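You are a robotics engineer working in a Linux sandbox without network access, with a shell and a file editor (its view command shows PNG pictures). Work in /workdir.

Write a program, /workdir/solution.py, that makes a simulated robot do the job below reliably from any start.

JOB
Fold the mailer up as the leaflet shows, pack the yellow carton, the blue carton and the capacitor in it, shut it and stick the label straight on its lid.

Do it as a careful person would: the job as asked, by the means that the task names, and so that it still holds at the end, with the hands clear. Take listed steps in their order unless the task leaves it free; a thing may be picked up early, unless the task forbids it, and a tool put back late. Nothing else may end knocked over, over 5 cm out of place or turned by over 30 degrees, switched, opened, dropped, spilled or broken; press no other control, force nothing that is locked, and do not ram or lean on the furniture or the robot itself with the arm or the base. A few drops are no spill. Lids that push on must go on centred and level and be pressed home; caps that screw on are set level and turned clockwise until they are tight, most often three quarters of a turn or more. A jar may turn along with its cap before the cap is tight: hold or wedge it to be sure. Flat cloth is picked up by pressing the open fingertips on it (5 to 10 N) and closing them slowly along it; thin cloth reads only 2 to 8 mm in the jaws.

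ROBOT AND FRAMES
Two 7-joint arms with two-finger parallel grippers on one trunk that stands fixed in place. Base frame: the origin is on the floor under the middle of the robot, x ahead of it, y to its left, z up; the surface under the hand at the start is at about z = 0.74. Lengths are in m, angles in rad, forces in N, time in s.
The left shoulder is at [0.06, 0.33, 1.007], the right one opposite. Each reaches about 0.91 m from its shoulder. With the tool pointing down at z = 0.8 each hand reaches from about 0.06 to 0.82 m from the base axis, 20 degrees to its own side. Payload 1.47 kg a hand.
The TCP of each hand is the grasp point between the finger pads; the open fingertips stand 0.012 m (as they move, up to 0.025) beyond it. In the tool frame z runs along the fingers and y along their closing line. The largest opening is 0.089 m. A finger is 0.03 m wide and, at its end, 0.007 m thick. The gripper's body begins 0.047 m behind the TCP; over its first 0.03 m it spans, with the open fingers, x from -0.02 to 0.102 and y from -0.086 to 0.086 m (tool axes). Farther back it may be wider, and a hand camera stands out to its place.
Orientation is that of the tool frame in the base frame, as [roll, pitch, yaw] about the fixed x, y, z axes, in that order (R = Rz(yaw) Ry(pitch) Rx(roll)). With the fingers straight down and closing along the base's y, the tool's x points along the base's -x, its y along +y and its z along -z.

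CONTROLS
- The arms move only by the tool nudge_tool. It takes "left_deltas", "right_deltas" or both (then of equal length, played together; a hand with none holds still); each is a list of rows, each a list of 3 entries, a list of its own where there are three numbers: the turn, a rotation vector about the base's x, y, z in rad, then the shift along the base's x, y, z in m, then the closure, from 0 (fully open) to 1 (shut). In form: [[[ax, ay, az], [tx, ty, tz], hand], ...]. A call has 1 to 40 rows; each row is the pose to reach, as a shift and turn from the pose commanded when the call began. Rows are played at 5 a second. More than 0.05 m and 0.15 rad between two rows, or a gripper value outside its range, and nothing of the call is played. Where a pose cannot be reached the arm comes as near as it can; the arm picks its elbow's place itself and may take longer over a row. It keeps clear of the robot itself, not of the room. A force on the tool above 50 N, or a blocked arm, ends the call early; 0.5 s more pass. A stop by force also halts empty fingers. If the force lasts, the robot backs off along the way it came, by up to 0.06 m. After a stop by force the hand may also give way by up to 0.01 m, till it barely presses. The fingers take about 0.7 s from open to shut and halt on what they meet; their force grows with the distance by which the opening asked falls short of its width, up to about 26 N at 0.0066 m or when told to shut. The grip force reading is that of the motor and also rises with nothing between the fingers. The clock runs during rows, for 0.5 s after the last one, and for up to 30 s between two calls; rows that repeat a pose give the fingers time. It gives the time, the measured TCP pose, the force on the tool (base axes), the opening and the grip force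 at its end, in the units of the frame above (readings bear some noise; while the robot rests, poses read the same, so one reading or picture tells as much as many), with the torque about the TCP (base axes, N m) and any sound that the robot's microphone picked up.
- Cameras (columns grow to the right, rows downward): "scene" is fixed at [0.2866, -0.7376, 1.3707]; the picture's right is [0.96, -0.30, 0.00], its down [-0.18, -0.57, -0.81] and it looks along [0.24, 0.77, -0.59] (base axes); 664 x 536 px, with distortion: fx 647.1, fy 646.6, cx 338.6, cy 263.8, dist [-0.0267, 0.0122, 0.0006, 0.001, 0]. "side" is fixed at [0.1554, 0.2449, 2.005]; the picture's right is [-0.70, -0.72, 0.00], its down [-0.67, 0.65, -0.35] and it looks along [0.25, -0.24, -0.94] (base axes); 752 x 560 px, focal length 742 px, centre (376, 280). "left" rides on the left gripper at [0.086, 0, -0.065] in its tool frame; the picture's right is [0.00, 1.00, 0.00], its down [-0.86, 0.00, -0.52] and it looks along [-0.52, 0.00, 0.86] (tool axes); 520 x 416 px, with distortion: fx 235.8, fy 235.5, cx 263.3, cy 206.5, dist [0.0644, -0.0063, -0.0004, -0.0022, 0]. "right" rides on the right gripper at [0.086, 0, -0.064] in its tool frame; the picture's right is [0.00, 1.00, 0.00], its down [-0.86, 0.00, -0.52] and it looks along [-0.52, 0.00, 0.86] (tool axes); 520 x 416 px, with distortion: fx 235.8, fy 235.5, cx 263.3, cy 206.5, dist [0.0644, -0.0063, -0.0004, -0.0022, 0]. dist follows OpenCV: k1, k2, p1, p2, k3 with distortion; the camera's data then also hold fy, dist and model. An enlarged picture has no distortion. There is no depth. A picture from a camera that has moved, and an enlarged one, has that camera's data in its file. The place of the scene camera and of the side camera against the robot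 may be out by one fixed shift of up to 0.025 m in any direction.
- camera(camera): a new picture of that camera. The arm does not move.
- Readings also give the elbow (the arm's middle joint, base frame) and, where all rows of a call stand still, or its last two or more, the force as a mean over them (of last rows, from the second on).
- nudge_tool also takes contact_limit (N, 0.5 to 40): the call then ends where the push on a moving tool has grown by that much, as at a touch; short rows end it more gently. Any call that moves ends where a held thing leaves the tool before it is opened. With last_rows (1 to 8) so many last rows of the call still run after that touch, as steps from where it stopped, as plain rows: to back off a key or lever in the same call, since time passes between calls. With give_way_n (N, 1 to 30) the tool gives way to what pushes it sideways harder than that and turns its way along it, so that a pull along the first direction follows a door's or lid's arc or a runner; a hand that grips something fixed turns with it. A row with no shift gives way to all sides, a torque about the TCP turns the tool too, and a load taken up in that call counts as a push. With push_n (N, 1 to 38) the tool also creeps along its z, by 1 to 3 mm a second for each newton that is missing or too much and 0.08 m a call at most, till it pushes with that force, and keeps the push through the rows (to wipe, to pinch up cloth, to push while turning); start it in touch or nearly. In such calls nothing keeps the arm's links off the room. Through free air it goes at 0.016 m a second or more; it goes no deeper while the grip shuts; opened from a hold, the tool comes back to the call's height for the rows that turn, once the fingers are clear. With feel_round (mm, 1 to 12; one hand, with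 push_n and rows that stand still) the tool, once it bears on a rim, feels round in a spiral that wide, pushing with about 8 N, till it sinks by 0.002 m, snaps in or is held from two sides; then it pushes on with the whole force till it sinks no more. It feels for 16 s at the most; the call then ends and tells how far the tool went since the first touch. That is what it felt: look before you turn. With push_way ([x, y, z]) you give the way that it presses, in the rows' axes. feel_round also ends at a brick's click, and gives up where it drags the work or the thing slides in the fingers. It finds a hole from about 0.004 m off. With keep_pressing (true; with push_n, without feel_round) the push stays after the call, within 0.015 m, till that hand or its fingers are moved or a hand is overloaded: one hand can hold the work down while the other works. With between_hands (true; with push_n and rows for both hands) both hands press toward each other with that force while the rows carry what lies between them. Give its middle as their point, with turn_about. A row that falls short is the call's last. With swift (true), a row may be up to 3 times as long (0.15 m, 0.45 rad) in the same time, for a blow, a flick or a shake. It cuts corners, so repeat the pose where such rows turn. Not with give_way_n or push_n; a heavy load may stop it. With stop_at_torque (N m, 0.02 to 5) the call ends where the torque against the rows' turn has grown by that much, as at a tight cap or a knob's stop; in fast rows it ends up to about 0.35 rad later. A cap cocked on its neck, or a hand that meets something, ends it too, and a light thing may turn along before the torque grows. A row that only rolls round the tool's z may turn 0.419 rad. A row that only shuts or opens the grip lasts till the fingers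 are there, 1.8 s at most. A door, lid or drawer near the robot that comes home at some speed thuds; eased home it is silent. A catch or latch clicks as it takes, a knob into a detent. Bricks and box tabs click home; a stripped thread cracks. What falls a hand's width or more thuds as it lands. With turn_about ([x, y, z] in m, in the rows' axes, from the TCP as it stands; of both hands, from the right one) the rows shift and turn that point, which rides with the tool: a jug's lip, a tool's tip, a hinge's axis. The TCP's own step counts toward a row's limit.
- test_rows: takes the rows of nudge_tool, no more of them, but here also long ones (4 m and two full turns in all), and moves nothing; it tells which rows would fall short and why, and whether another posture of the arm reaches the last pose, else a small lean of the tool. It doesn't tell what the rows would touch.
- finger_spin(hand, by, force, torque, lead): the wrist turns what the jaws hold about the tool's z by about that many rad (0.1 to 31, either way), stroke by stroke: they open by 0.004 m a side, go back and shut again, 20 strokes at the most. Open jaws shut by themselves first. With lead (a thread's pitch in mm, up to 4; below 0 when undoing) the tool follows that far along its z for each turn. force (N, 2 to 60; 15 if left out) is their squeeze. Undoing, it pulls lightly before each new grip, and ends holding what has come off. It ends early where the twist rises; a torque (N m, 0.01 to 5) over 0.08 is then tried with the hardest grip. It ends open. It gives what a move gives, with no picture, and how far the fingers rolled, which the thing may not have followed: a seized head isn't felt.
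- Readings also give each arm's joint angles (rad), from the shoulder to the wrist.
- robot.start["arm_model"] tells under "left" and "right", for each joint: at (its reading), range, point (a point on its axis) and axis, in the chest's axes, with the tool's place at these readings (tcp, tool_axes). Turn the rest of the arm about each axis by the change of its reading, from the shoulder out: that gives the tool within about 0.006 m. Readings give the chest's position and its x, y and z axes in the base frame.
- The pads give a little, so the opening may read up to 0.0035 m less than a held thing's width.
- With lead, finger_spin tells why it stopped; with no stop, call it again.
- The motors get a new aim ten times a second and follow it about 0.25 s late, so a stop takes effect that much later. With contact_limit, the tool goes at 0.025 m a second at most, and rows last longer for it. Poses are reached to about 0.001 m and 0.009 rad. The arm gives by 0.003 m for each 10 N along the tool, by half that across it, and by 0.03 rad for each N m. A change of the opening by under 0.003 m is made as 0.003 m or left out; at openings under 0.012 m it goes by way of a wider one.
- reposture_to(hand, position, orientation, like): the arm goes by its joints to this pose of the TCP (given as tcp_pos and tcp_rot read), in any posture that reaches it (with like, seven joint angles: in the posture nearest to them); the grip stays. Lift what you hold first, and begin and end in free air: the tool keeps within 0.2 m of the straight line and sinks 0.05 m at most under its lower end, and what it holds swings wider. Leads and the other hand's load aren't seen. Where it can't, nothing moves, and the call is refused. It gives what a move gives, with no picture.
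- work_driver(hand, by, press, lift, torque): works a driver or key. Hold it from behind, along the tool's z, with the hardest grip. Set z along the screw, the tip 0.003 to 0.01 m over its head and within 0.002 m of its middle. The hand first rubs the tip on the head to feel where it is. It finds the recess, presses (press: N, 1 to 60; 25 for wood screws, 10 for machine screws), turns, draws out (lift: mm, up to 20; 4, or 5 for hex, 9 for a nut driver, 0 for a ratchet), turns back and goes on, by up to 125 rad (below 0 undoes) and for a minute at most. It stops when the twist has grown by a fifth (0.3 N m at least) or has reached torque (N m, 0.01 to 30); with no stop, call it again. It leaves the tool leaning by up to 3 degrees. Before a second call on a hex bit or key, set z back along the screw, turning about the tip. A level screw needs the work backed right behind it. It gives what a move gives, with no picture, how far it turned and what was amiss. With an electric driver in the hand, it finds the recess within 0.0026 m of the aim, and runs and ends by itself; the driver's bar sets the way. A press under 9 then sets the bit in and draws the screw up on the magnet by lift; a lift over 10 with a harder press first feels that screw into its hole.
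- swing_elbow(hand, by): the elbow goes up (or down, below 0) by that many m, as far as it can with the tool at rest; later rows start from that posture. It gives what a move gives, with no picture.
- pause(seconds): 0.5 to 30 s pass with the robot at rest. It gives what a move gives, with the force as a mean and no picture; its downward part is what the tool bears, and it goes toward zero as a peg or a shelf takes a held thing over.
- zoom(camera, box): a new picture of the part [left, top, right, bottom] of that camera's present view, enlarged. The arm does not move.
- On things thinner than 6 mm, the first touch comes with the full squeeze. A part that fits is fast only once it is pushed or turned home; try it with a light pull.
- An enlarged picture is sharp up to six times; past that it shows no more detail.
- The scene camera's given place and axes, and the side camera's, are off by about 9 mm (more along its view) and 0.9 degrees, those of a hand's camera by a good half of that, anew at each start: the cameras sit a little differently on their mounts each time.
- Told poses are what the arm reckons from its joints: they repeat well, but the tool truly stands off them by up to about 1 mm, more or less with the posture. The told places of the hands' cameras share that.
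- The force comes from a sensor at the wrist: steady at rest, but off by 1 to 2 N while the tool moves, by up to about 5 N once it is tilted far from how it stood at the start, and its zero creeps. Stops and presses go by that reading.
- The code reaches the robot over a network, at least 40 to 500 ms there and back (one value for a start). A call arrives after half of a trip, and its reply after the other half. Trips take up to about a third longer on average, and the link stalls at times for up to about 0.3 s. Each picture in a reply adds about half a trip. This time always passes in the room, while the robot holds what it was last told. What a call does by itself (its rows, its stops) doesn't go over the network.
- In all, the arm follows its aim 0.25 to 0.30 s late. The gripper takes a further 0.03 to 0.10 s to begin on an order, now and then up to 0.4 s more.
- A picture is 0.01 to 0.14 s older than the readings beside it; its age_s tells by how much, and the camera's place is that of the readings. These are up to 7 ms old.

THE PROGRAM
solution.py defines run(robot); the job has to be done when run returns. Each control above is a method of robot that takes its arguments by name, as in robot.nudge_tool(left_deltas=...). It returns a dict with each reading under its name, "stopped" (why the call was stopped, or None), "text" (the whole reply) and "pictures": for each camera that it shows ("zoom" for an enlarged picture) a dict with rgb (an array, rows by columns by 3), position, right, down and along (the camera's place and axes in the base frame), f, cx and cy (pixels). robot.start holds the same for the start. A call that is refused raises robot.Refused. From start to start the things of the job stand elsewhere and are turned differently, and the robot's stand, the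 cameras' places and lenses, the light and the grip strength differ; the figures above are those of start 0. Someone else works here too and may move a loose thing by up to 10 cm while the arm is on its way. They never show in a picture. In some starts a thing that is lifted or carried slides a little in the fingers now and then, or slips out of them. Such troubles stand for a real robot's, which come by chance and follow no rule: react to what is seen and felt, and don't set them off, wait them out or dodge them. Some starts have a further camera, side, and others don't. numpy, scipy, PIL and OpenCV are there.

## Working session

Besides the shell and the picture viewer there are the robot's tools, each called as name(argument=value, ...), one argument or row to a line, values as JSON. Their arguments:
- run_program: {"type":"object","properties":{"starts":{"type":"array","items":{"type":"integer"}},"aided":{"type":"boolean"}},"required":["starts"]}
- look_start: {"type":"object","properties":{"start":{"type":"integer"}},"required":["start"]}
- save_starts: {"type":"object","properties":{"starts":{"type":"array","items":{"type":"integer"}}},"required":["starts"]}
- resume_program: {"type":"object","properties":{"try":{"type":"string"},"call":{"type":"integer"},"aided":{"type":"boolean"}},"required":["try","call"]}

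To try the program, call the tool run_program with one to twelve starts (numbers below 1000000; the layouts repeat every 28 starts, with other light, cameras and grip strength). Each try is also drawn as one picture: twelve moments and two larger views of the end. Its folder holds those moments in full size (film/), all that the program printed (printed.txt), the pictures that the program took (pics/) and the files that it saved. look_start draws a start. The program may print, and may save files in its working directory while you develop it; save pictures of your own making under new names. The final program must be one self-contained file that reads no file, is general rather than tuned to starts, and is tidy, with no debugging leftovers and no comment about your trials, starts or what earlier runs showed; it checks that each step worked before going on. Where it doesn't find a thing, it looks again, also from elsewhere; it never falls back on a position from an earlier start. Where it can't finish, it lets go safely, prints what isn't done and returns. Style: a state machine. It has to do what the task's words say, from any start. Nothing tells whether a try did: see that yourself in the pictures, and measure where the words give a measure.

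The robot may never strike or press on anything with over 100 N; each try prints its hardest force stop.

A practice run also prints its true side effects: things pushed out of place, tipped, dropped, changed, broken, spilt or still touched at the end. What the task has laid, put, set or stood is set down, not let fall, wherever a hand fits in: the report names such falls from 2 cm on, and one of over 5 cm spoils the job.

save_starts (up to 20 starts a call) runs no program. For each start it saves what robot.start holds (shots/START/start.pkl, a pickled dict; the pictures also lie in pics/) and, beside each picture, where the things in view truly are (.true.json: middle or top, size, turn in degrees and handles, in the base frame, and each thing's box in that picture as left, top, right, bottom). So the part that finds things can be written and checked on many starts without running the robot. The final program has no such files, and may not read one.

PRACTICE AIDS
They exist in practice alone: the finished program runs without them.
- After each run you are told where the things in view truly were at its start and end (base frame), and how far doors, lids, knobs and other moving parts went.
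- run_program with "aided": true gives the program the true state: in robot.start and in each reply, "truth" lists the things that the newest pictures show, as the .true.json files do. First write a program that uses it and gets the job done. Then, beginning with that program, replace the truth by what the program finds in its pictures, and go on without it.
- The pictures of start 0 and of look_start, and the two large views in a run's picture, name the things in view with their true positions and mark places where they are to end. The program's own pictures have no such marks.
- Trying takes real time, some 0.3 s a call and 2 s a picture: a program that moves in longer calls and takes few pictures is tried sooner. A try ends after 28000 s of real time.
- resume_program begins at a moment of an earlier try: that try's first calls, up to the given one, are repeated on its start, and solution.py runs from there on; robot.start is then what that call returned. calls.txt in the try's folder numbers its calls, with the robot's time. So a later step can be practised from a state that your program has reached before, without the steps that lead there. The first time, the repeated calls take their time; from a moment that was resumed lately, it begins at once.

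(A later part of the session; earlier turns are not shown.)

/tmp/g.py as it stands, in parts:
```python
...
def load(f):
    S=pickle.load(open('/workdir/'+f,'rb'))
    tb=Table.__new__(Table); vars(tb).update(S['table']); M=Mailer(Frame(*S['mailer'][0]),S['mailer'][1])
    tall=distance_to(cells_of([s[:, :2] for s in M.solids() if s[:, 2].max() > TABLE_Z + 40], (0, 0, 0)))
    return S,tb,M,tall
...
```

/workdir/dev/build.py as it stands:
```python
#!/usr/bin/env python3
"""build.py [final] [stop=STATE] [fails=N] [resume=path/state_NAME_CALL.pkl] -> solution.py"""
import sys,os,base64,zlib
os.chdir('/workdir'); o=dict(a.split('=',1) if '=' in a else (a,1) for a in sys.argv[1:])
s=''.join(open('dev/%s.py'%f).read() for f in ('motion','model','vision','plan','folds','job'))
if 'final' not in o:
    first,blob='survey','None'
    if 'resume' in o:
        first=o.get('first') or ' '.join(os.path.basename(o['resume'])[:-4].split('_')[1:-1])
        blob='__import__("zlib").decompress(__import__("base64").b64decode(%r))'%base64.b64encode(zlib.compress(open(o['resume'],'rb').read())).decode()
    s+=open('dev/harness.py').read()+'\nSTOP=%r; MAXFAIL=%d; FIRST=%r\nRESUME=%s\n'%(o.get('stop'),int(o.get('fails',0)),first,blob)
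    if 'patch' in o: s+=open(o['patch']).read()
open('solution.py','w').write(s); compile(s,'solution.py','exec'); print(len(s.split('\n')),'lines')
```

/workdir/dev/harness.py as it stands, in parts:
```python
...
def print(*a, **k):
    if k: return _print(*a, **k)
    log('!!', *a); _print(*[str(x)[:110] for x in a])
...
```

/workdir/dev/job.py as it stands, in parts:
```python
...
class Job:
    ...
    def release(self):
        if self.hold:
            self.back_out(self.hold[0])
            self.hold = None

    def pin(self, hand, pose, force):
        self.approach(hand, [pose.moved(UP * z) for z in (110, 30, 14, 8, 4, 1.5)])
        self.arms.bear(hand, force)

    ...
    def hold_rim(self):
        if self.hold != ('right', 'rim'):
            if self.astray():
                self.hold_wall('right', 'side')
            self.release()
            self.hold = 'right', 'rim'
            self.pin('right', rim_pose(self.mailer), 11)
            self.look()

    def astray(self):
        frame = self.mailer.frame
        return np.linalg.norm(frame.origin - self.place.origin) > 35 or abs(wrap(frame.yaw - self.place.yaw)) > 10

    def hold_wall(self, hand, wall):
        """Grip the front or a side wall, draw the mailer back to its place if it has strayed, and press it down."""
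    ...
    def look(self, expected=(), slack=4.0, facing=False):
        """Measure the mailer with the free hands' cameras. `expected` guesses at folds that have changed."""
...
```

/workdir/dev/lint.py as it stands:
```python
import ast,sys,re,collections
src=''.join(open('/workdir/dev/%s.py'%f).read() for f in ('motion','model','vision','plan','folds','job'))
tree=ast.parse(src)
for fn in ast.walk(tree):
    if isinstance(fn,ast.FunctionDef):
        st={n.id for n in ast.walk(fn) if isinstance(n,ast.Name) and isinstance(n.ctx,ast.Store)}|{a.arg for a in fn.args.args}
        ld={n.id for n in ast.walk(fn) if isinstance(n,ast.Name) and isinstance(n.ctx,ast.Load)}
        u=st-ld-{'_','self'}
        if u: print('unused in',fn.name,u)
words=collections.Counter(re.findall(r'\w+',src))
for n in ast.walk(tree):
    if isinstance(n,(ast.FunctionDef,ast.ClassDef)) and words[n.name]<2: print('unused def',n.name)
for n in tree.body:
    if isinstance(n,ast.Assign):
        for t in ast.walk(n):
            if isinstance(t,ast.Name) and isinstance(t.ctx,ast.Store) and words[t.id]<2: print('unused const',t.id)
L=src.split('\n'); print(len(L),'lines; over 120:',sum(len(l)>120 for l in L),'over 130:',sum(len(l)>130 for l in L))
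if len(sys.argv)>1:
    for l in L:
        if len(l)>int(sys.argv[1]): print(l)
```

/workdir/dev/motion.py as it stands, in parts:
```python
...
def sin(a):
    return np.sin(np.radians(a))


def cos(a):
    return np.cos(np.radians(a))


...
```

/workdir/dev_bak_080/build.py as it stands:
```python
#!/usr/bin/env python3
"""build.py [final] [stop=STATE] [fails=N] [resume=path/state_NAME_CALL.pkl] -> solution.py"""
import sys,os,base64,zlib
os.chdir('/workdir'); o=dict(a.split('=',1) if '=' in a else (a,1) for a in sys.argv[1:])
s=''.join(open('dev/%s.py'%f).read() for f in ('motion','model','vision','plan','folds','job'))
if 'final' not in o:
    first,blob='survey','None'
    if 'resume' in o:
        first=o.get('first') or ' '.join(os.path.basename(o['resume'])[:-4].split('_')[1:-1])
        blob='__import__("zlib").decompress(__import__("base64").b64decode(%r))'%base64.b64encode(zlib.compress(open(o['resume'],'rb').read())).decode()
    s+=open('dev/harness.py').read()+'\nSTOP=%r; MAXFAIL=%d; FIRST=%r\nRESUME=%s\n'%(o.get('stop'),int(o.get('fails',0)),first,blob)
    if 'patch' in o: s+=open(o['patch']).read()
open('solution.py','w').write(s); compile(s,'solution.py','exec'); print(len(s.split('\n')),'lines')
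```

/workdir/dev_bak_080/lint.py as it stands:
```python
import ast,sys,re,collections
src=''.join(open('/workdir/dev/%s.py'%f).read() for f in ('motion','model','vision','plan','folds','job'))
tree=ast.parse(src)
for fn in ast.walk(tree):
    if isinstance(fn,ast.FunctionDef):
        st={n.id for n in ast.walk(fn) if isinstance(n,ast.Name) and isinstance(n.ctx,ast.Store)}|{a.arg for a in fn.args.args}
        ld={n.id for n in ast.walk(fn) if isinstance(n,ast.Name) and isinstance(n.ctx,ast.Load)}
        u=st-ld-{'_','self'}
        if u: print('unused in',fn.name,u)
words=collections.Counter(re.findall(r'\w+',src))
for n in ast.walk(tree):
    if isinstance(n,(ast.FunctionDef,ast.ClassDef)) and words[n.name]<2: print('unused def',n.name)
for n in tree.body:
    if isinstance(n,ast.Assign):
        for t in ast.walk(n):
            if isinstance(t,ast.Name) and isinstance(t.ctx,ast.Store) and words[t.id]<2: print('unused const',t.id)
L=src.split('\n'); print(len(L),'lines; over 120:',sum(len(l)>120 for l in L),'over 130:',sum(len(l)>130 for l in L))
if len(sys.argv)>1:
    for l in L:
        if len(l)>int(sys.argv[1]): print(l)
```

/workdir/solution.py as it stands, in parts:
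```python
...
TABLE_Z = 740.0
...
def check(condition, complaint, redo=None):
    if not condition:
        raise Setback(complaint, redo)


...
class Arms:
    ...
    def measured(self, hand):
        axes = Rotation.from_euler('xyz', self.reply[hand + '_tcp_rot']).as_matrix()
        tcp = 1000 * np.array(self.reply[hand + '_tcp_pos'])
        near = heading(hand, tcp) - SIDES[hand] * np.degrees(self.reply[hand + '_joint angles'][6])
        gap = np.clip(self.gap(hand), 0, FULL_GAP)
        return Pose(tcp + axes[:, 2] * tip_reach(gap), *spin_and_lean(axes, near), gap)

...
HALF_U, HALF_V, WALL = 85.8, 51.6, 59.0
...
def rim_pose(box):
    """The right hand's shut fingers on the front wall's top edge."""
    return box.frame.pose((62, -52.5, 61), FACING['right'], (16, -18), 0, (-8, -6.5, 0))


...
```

```bash
cd /workdir && for f in runs/086_start*/log.txt runs/081_start*/log.txt; do echo -n "$(echo $f | cut -c6-18) "; grep -a -A1 ' bear r ' $f | awk '/== /{next} {print}' | grep -a ' bear r \[[56]' | tail -1 | sed 's/ J\[[^]]*\]//g' | cut -c1-80 | tr '\n' ' '; grep -a 'lower_lid' $f | sed -n '2p' | sed 's/ J\[[^]]*\]//g' | grep -a -o ' r \[.*' | cut -c1-60; done
```

```text
086_start112/ 086_start116/   . 352 t854 bear r [61.9,-52.8,58.6] [0.2,0.3,10.4] g0.0 | F=90   r [61.6,-53.5,57.9] [0,-0.6,10.6] g0.0 | tuck=109 lid=12 
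086_start121/ 086_start124/   . 374 t895 bear r [62.7,-53.3,58.4] [1.3,0.2,10.4] g0.0 |   r [65.2,-60,36.2] [-0.1,-0.3,0] g0.0 | tuck=108 lid=12 
086_start125/   . 365 t895 bear r [61.5,-52.7,59] [0.5,0.5,10.6] g0.0 | M [1.7,-1.8,-0.1]   r [60.7,-54.6,58.3] [0.3,0.2,10.4] g0.0 | tuck=110 lid=11 
086_start130/   . 386 t908 bear r [63.6,-52.9,57.5] [0.5,1.1,10.6] g0.0 | M [-1.3,2.8,0.4]   r [66.3,-61.1,35.5] [-0.7,0.1,0.1] g0.0 | tuck=107 lid=13 M
086_start133/   . 353 t868 bear r [62.1,-53.4,58.7] [-0.6,0.9,10.6] g0.0 |   r [61.3,-55.2,58.2] [-0.2,-0.1,10.5] g0.0 | tuck=110 lid=12
086_start135/   . 366 t870 bear r [63.7,-53.2,58.2] [1.2,0.1,10.8] g0.0 |   r [64.6,-55.9,57.2] [1.3,-1.4,11] g0.0 | tuck=110 lid=11 
086_start136/   . 397 t914 bear r [63,-52.8,58] [1.3,0.5,10.8] g0.0 | M [-0.9,2,0.3]   r [63.2,-55.3,57.4] [0.4,-1.4,10.7] g0.0 | tuck=108 lid=12 
086_start137/   . 357 t820 bear r [62,-52.1,59.3] [-1.2,1.3,10.6] g0.0 |   r [63.1,-56.4,57.7] [0.2,-0.2,11.6] g0.0 | tuck=108 lid=11 
086_start138/   . 389 t881 bear r [63,-52.4,58.9] [1.5,1.8,10.7] g0.0 |   r [63.8,-54.5,57.9] [-0.3,1,10.7] g0.0 | tuck=110 lid=12 
086_start139/   . 409 t956 bear r [62.1,-53.7,57.8] [0.1,2.3,10.7] g0.0 |   r [63.1,-57.3,56.9] [-0.2,1.5,10.6] g0.0 | tuck=110 lid=11 
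081_start100/   . 372 t907 bear r [62.4,-51.8,58.5] [-0.1,1.1,11] g0.0 |   r [62.2,-56.7,57.1] [-0,0.1,11.1] g0.0 | tuck=109 lid=12 
081_start101/   . 392 t927 bear r [62.4,-52.4,57.6] [2.4,0.2,10.6] g0.0 |   r [62.6,-54.2,56.8] [0.6,-0.2,10.2] g0.0 | tuck=108 lid=12 
081_start103/   . 358 t790 bear r [62.6,-52.1,58.8] [1,-1,11.2] g0.0 |   r [61.3,-53.8,58.2] [0.4,-1.2,10.4] g0.0 | tuck=109 lid=12 
081_start104/   . 406 t919 bear r [61.4,-52.5,58.5] [0.9,0,10.6] g0.0 | F=90   r [61.4,-54.1,57.7] [1.1,-0.6,10.6] g0.0 | tuck=108 lid=12 
081_start106/   . 353 t881 bear r [62.8,-52.9,59.1] [0.4,1.6,10.7] g0.0 |   r [63.1,-53,58.5] [-0.4,0.5,10.8] g0.0 | tuck=108 lid=12 
081_start85/l   . 334 t755 bear r [62.7,-52,58.1] [1.3,-0.1,10.4] g0.0 | M [-1.6,0.4,0.2]   r [63.6,-54.1,57.4] [0.6,-0.8,12.5] g0.0 | tuck=106 lid=11 
081_start86/l   . 354 t795 bear r [62.4,-52.3,58.1] [0.7,0.4,10.6] g0.0 |   r [62.6,-56,56.9] [0.3,-0.4,10.5] g0.0 | tuck=108 lid=12 
081_start87/l   . 357 t859 bear r [62.3,-52.9,57.9] [-0.1,0.7,10.5] g0.0 | F=90   r [62.3,-55.4,56.7] [-0.5,0.3,10.8] g0.0 | tuck=107 lid=12 
081_start88/l 081_start89/l   . 353 t873 bear r [61.3,-52.2,58.8] [0.1,-0.4,11.2] g0.0 |   r [61.4,-52.9,58.2] [1.6,-1.1,10.6] g0.0 | tuck=107 lid=12 
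081_start91/l   . 380 t946 bear r [62.4,-52.9,59.2] [-0.8,0.7,10.6] g0.0 | F=90   r [62.4,-55.7,58.2] [-1.5,-0.9,10] g0.0 | tuck=108 lid=11 
081_start95/l   . 451 t1005 bear r [62,-53.4,57.4] [0.5,-1.2,10.4] g0.0 | M [-1.4,1.9,0.3]   r [65.4,-59,33.4] [-0.3,-0.2,0] g0.0 | tuck=109 lid=13 M [-
```

```bash
cd /workdir && cat dev/offline.py | head -30; cat > /tmp/items.py <<'E'
import sys,glob,pickle,numpy as np
for run in sys.argv[1:]:
    out=[]
    fs=sorted(glob.glob(run+'/d*_item.pkl'))
    if not fs: continue
    st=sorted(glob.glob(run+'/state_right_wing*.pkl'))
    if not st: continue
    T=pickle.load(open(st[0],'rb'))['T']
    m=T['mailer']; c=np.array(m['centre'])*1000; y=np.radians(m['yaw'])
    R=np.array([[np.cos(y),-np.sin(y)],[np.sin(y),np.cos(y)]])
    for n,s in (('yellow carton',(58,36)),('blue carton',(40,40)),('capacitor',(47,30))):
        t=T[n]; p=(np.array(t['centre'])*1000-c)[:2]@R; a=np.radians(t['yaw']-m['yaw'])
        sz=np.array(t['size'][:2])*1000
        ext=abs(np.sin(a))*sz[0]/2+abs(np.cos(a))*sz[1]/2
        out.append('%s u%.0f v%.0f vmin%.0f'%(n[:4],p[0],p[1],p[1]-ext))
    print(run[5:],*out,sep=' | ')
E
python3 /tmp/items.py runs/086_start*/ runs/081_start*/; grep -a 'shut_lid l' runs/081_start95/log.txt runs/086_start130/log.txt runs/086_start133/log.txt | sed 's/ J\[[^]]*\]//g' | cut -c1-170
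```

```text
import sys,pickle,time
sys.path.insert(0,'/workdir')
import os; os.chdir('/tmp')
exec(''.join(open('/workdir/dev/%s.py'%f).read() for f in ('motion','model','vision','plan','folds','job')))
def views_of(raws):
    out=[]
    for shot,jpg,hand,poses,err in raws:
        shot=dict(shot); shot['rgb']=cv2.imdecode(jpg,1)
        out.append(View(shot,hand,{h:Pose(**p) for h,p in poses.items()},err))
    return out
if __name__=='__main__':
    D=pickle.load(open('/workdir/runs/057_start0/d0233_mailer.pkl','rb'))
    V=views_of(D['views']); t=time.time()
    m,fit=fit_mailer(V,Mailer(Frame(*D['frame']),D['angles']),30.,D['creases'])
    print(frame_values(m.frame),D['T']['mailer']['centre'],D['T']['mailer']['yaw'],fit.support,m.angles['lid'],time.time()-t)
    S=pickle.load(open('/workdir/runs/057_start0/state_capacitor_215.pkl','rb'))
    tb=Table.__new__(Table); vars(tb).update(S['table']); M=Mailer(Frame(*S['mailer'][0]),S['mailer'][1])
    tall=distance_to(cells_of([s[:, :2] for s in M.solids() if s[:, 2].max() > TABLE_Z + 40], (0, 0, 0)))
    it=Item(Frame(*S['items']['capacitor'][0]),S['items']['capacitor'][1])
    c,p,ok=tb.grasp('left',it,[],tall,True); print(c,M.frame.local(p.at),p.spin-M.frame.yaw,p.lean,ok)
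    t=time.time(); W=tb.carry_way('left',p,M.frame.pose((-175,-15,30),-90),tall); print(time.time()-t)
    for w in W: print(M.frame.local(w.at).round(),round(w.spin-M.frame.yaw),lookup(tall,spread(np.r_[w.at[:2],w.spin],hand_outline(10,30))).min().round())
086_start116/ | yell u-48 v-2 vmin-32 | blue u48 v-2 vmin-23 | capa u-2 v-2 vmin-26
086_start124/ | yell u-46 v-4 vmin-33 | blue u46 v-6 vmin-27 | capa u-2 v-4 vmin-28
086_start125/ | yell u-48 v-4 vmin-33 | blue u45 v-5 vmin-25 | capa u-3 v-3 vmin-27
086_start130/ | yell u-48 v-3 vmin-32 | blue u44 v-5 vmin-25 | capa u-3 v-5 vmin-28
086_start133/ | yell u-45 v-1 vmin-30 | blue u45 v-2 vmin-22 | capa u-1 v-2 vmin-25
086_start135/ | yell u-48 v-4 vmin-33 | blue u47 v-8 vmin-28 | capa u-2 v-4 vmin-28
086_start136/ | yell u-46 v-3 vmin-32 | blue u44 v-4 vmin-24 | capa u-2 v-3 vmin-26
086_start137/ | yell u-48 v-2 vmin-31 | blue u46 v-3 vmin-23 | capa u-3 v-2 vmin-26
086_start138/ | yell u-46 v-3 vmin-32 | blue u45 v2 vmin-18 | capa u-1 v-3 vmin-26
086_start139/ | yell u-47 v-2 vmin-32 | blue u44 v-4 vmin-24 | capa u-2 v-1 vmin-24
081_start100/ | yell u-46 v-2 vmin-31 | blue u45 v-2 vmin-22 | capa u-2 v-1 vmin-25
081_start101/ | yell u-46 v-5 vmin-34 | blue u47 v-7 vmin-27 | capa u-2 v-5 vmin-28
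081_start103/ | yell u-47 v-3 vmin-32 | blue u44 v-3 vmin-23 | capa u-2 v-3 vmin-26
081_start104/ | yell u-48 v-4 vmin-33 | blue u44 v-3 vmin-23 | capa u-2 v-3 vmin-27
081_start106/ | yell u-48 v-3 vmin-32 | blue u44 v-3 vmin-23 | capa u-2 v-3 vmin-26
081_start85/ | yell u-46 v-0 vmin-29 | blue u45 v-3 vmin-23 | capa u-1 v-2 vmin-26
081_start86/ | yell u-47 v-3 vmin-32 | blue u43 v-3 vmin-23 | capa u-3 v-2 vmin-26
081_start87/ | yell u-49 v-4 vmin-33 | blue u46 v2 vmin-19 | capa u-1 v-4 vmin-28
081_start89/ | yell u-47 v-2 vmin-31 | blue u46 v-3 vmin-23 | capa u-2 v-3 vmin-27
081_start91/ | yell u-46 v-3 vmin-33 | blue u47 v-4 vmin-24 | capa u-0 v-4 vmin-28
081_start95/ | yell u-46 v-3 vmin-32 | blue u45 v-6 vmin-27 | capa u-1 v-5 vmin-29
runs/081_start95/log.txt:  . 481 t1070 shut_lid l [-37.9,-66.9,54.7] [0.6,2.9,12.1] g90.0 | tuck=88 lid=91 B=91 M [-6.4,-5.3,4.8] 
runs/081_start95/log.txt:  . 482 t1071 shut_lid l [-38,-71.5,168.8] [0.1,0,0.2] g88.8 | M [-7.6,-8.1,5.8] 
runs/086_start130/log.txt:  * 417 t973 shut_lid l [-37.9,-63.6,67.9] [-0.9,0.2,3.7] g89.9 | tuck=100 lid=78 M [-5.2,-9.7,6.6] stopped in row 4 (left hand): the force on t
runs/086_start130/log.txt:  * 418 t976 shut_lid l [-37.6,-61.5,66.5] [-1.4,-0.9,3.4] g89.3 | M [-5.2,-9.7,6.6] stopped in row 5 (left hand): the force on the tool changed
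runs/086_start130/log.txt:  . 419 t978 shut_lid l [-38,-58.9,63.9] [-3.4,8.6,25.2] g88.7 | M [-5.3,-9.6,7.6] 
runs/086_start130/log.txt:  . 420 t980 shut_lid l [-38.9,-71.3,167.7] [-0.4,0.3,-0.5] g88.7 | M [-6,-15.6,7.6] 
runs/086_start130/log.txt:  . 432 t1001 shut_lid l [-38.2,-65.5,86.6] [-0.5,-0,-0.1] g88.7 | M [-0.6,2.7,-0.5] 
runs/086_start130/log.txt:  * 433 t1003 shut_lid l [-37.6,-62.7,71.2] [-0.3,0.1,3] g89.9 | M [-0.6,2.7,0.5] stopped in row 5 (left hand): the force on the tool changed by
runs/086_start130/log.txt:  * 434 t1005 shut_lid l [-37.7,-61.3,69.8] [-0.4,-0.1,2.9] g89.6 | M [-0.6,2.7,0.5] stopped in row 5 (left hand): the force on the tool changed
runs/086_start130/log.txt:  . 435 t1008 shut_lid l [-36.9,-57.6,65.5] [-4.7,11.2,30.9] g88.7 | M [-0.8,1.7,0.5] 
runs/086_start130/log.txt:  . 436 t1010 shut_lid l [-38.1,-71.8,168.9] [-0.5,0,-0.2] g88.7 | M [-1.6,-7.5,0.5] 
runs/086_start130/log.txt:  . 446 t1024 shut_lid l [-37.6,-66.5,88] [-0.8,0.4,0] g88.7 | M [-1.1,3,-0.4] 
runs/086_start130/log.txt:  . 447 t1027 shut_lid l [-37.5,-67.7,54.5] [-1.9,3.1,12.1] g89.9 | tuck=88 lid=92 M [-1.1,3,-0.4] 
runs/086_start130/log.txt:  . 448 t1029 shut_lid l [-37.9,-72.1,167.9] [-0.7,0.1,-0.5] g88.7 | M [-1,3,0.6] 
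runs/086_start133/log.txt:  . 379 t926 shut_lid l [-37.2,-66.7,55.1] [-3.2,3.2,12] g89.9 | tuck=88 lid=91 B=91 M [-4,-7.1,3.7] 
runs/086_start133/log.txt:  . 380 t928 shut_lid l [-38.1,-71.9,170] [-0.3,-0.3,0.1] g88.8 | M [-4,-7.1,3.7] 
```

```bash
cd /workdir && cat > /tmp/ang.py <<'E'
import sys,pickle
for f in sys.argv[1:]:
    T=pickle.load(open(f,'rb'))['T']
    print(f[5:],' '.join('%s=%.0f'%(n[7:].replace('left ','L').replace('right ','R').replace(' wall','').replace(' ',''),t['now']) for n,t in sorted(T.items()) if 'now' in t))
E
ls runs/086_start124/*mailer.pkl | tail -5; ls runs/086_start130/*mailer.pkl | tail -5; python3 /tmp/ang.py runs/086_start124/d0{390,416,430,438}_mailer.pkl $(ls runs/086_start130/*mailer.pkl | tail -5) $(ls runs/086_start133/*mailer.pkl | tail -3); ls runs/086_start124/pics | tail -40 | head -12; cat dev/show.py
```

```text
runs/086_start124/d0390_mailer.pkl
runs/086_start124/d0416_mailer.pkl
runs/086_start124/d0430_mailer.pkl
runs/086_start124/d0438_mailer.pkl
runs/086_start124/d0491_mailer.pkl
runs/086_start130/d0402_mailer.pkl
runs/086_start130/d0429_mailer.pkl
runs/086_start130/d0443_mailer.pkl
runs/086_start130/d0451_mailer.pkl
runs/086_start130/d0498_mailer.pkl
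086_start124/d0390_mailer.pkl back=90 front=90 Lbackear=89 Lfrontear=89 Linner=87 Llidwing=97 Louter=90 Lwalltop=92 lid=1 Rbackear=89 Rfrontear=89 Rinner=86 Rlidwing=94 Router=90 Rwalltop=93 tuckflap=48
086_start124/d0416_mailer.pkl back=91 front=90 Lbackear=90 Lfrontear=89 Linner=87 Llidwing=96 Louter=90 Lwalltop=92 lid=78 Rbackear=90 Rfrontear=89 Rinner=86 Rlidwing=96 Router=90 Rwalltop=93 tuckflap=100
086_start124/d0430_mailer.pkl back=91 front=90 Lbackear=90 Lfrontear=89 Linner=88 Llidwing=96 Louter=90 Lwalltop=92 lid=78 Rbackear=90 Rfrontear=89 Rinner=86 Rlidwing=94 Router=90 Rwalltop=93 tuckflap=99
086_start124/d0438_mailer.pkl back=91 front=89 Lbackear=90 Lfrontear=89 Linner=88 Llidwing=96 Louter=90 Lwalltop=92 lid=91 Rbackear=90 Rfrontear=89 Rinner=86 Rlidwing=94 Router=90 Rwalltop=93 tuckflap=88
086_start130/d0402_mailer.pkl back=90 front=90 Lbackear=89 Lfrontear=89 Linner=89 Llidwing=95 Louter=90 Lwalltop=90 lid=2 Rbackear=89 Rfrontear=89 Rinner=86 Rlidwing=94 Router=90 Rwalltop=93 tuckflap=44
086_start130/d0429_mailer.pkl back=91 front=90 Lbackear=89 Lfrontear=89 Linner=90 Llidwing=95 Louter=90 Lwalltop=90 lid=78 Rbackear=90 Rfrontear=89 Rinner=86 Rlidwing=95 Router=90 Rwalltop=93 tuckflap=100
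086_start130/d0443_mailer.pkl back=91 front=90 Lbackear=89 Lfrontear=89 Linner=90 Llidwing=95 Louter=90 Lwalltop=90 lid=77 Rbackear=90 Rfrontear=89 Rinner=86 Rlidwing=95 Router=90 Rwalltop=93 tuckflap=100
086_start130/d0451_mailer.pkl back=91 front=89 Lbackear=90 Lfrontear=89 Linner=90 Llidwing=95 Louter=90 Lwalltop=90 lid=91 Rbackear=90 Rfrontear=89 Rinner=86 Rlidwing=95 Router=90 Rwalltop=93 tuckflap=88
086_start130/d0498_mailer.pkl back=91 front=89 Lbackear=90 Lfrontear=89 Linner=90 Llidwing=95 Louter=90 Lwalltop=90 lid=92 Rbackear=90 Rfrontear=89 Rinner=87 Rlidwing=95 Router=90 Rwalltop=93 tuckflap=88
086_start133/d0367_mailer.pkl back=90 front=90 Lbackear=89 Lfrontear=89 Linner=86 Llidwing=96 Louter=90 Lwalltop=93 lid=0 Rbackear=89 Rfrontear=89 Rinner=87 Rlidwing=94 Router=90 Rwalltop=92 tuckflap=49
086_start133/d0385_mailer.pkl back=91 front=89 Lbackear=90 Lfrontear=89 Linner=87 Llidwing=96 Louter=90 Lwalltop=93 lid=91 Rbackear=89 Rfrontear=89 Rinner=87 Rlidwing=94 Router=90 Rwalltop=92 tuckflap=88
086_start133/d0437_mailer.pkl back=91 front=89 Lbackear=90 Lfrontear=89 Linner=87 Llidwing=96 Louter=90 Lwalltop=93 lid=92 Rbackear=90 Rfrontear=89 Rinner=87 Rlidwing=94 Router=90 Rwalltop=92 tuckflap=88
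370_zoom.json
370_zoom.png
378_zoom.json
378_zoom.png
390_zoom.json
390_zoom.png
404_zoom.json
404_zoom.png
413_zoom.json
413_zoom.png
427_zoom.json
427_zoom.png
exec(open('/workdir/dev/offline.py').read().split("if __name__")[0])
def draw(views, solids_list, out, tint=None):
    ims=[]
    for v,(shot,jpg,*_) in views:
        im=cv2.cvtColor(cv2.imdecode(jpg,1),cv2.COLOR_RGB2BGR)
        im=(im*(0.6+0.4*v.seen[...,None])).astype(np.uint8)
        for solids,col in zip(solids_list,((0,255,0),(0,0,255),(255,0,0))):
            m=paint([v.project(s) for s in solids],v.shape)
            cv2.drawContours(im,cv2.findContours(m,cv2.RETR_LIST,cv2.CHAIN_APPROX_NONE)[0],-1,col,1)
        ims.append(cv2.resize(im,(520,int(520*im.shape[0]/im.shape[1]))))
        if tint: ims.append(cv2.resize(cv2.cvtColor((255*v.tint(tint)).astype(np.uint8),cv2.COLOR_GRAY2BGR),ims[-1].shape[1::-1]))
    H=max(i.shape[0] for i in ims); ims=[np.pad(i,((0,H-i.shape[0]),(0,0),(0,0))) for i in ims]
    if len(ims)>2: ims=[np.vstack(ims[k:k+2]) for k in range(0,len(ims)-1,2)]
    cv2.imwrite(out,np.hstack(ims))
NAMES = {'front wall': 'front', 'back wall': 'back', 'tuck flap': 'tuck', 'outer wall': 'outer', 'wall top': 'top', 'inner wall': 'inner', 'lid wing': 'wing'}
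def true_name(n):
    n = n[7:]
    for k, v in NAMES.items(): n = n.replace(k, v)
    return n
def true_mailer(T,base={}):
    t=T['mailer']; return Mailer(Frame(1000*t['centre'][0],1000*t['centre'][1],t['yaw']),{**base,**{true_name(n):x['now'] for n,x in T.items() if 'now' in x}})
if __name__=='__main__':
    f=sys.argv[1]; f=f if f[0]=='/' else '/workdir/'+f
    D=pickle.load(open(f,'rb')); V=views_of(D['views'])
    if 'mailer' in os.path.basename(f):
        m,fit=fit_mailer(V,Mailer(Frame(*D['frame']),D['angles']),min(D['slack'],30.),D['creases'])
        print(np.round(frame_values(m.frame),1),fit.support,{k:round(m.angles[k]) for k in D['creases']})
        draw(list(zip(V,D['views'])),[m.solids()]+([true_mailer(D['T'],D['angles']).solids()] if 'mailer' in D['T'] else []),'/workdir/v/show.png',len(sys.argv)>2 and 'mailer')
    else:
        it,fit=fit_item(V,D['name'],Item(Frame(*D['frame']),D['size']),D['slack']); print(np.round(frame_values(it.frame),1),fit.support,D['T'].get(D['name']))
        draw(list(zip(V,D['views'])),[it.solids(),Item(Frame(*D['frame']),D['size']).solids()],'/workdir/v/show.png',len(sys.argv)>2 and D['name'])
```

```bash
cd /workdir && python3 - <<'E'
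import re
s=open('dev/job.py').read()
old="""        if self.hold != ('right', 'rim'):
            if self.astray():
                self.hold_wall('right', 'side')
            self.release()
            self.hold = 'right', 'rim'
            self.pin('right', rim_pose(self.mailer), 11)
            self.look()
"""
new="""        if self.hold == ('right', 'rim') and self.on_rim():
            return
        if self.astray():
            self.hold_wall('right', 'side')
        self.release()
        self.hold = 'right', 'rim'
        self.pin('right', rim_pose(self.mailer), 11)
        self.look()
        check(self.on_rim(), 'the fingers have missed the front wall\\'s edge')

    def on_rim(self):
        return self.arms.measured('right').at[2] > TABLE_Z + WALL - 12
"""
assert old in s
open('dev/job.py','w').write(s.replace(old,new))
E
python3 dev/lint.py 120; python3 dev/build.py stop=align fails=3 && wc -l solution.py
```

```text
2088 lines; over 120: 0 over 130: 0
2238 lines
2237 solution.py
```

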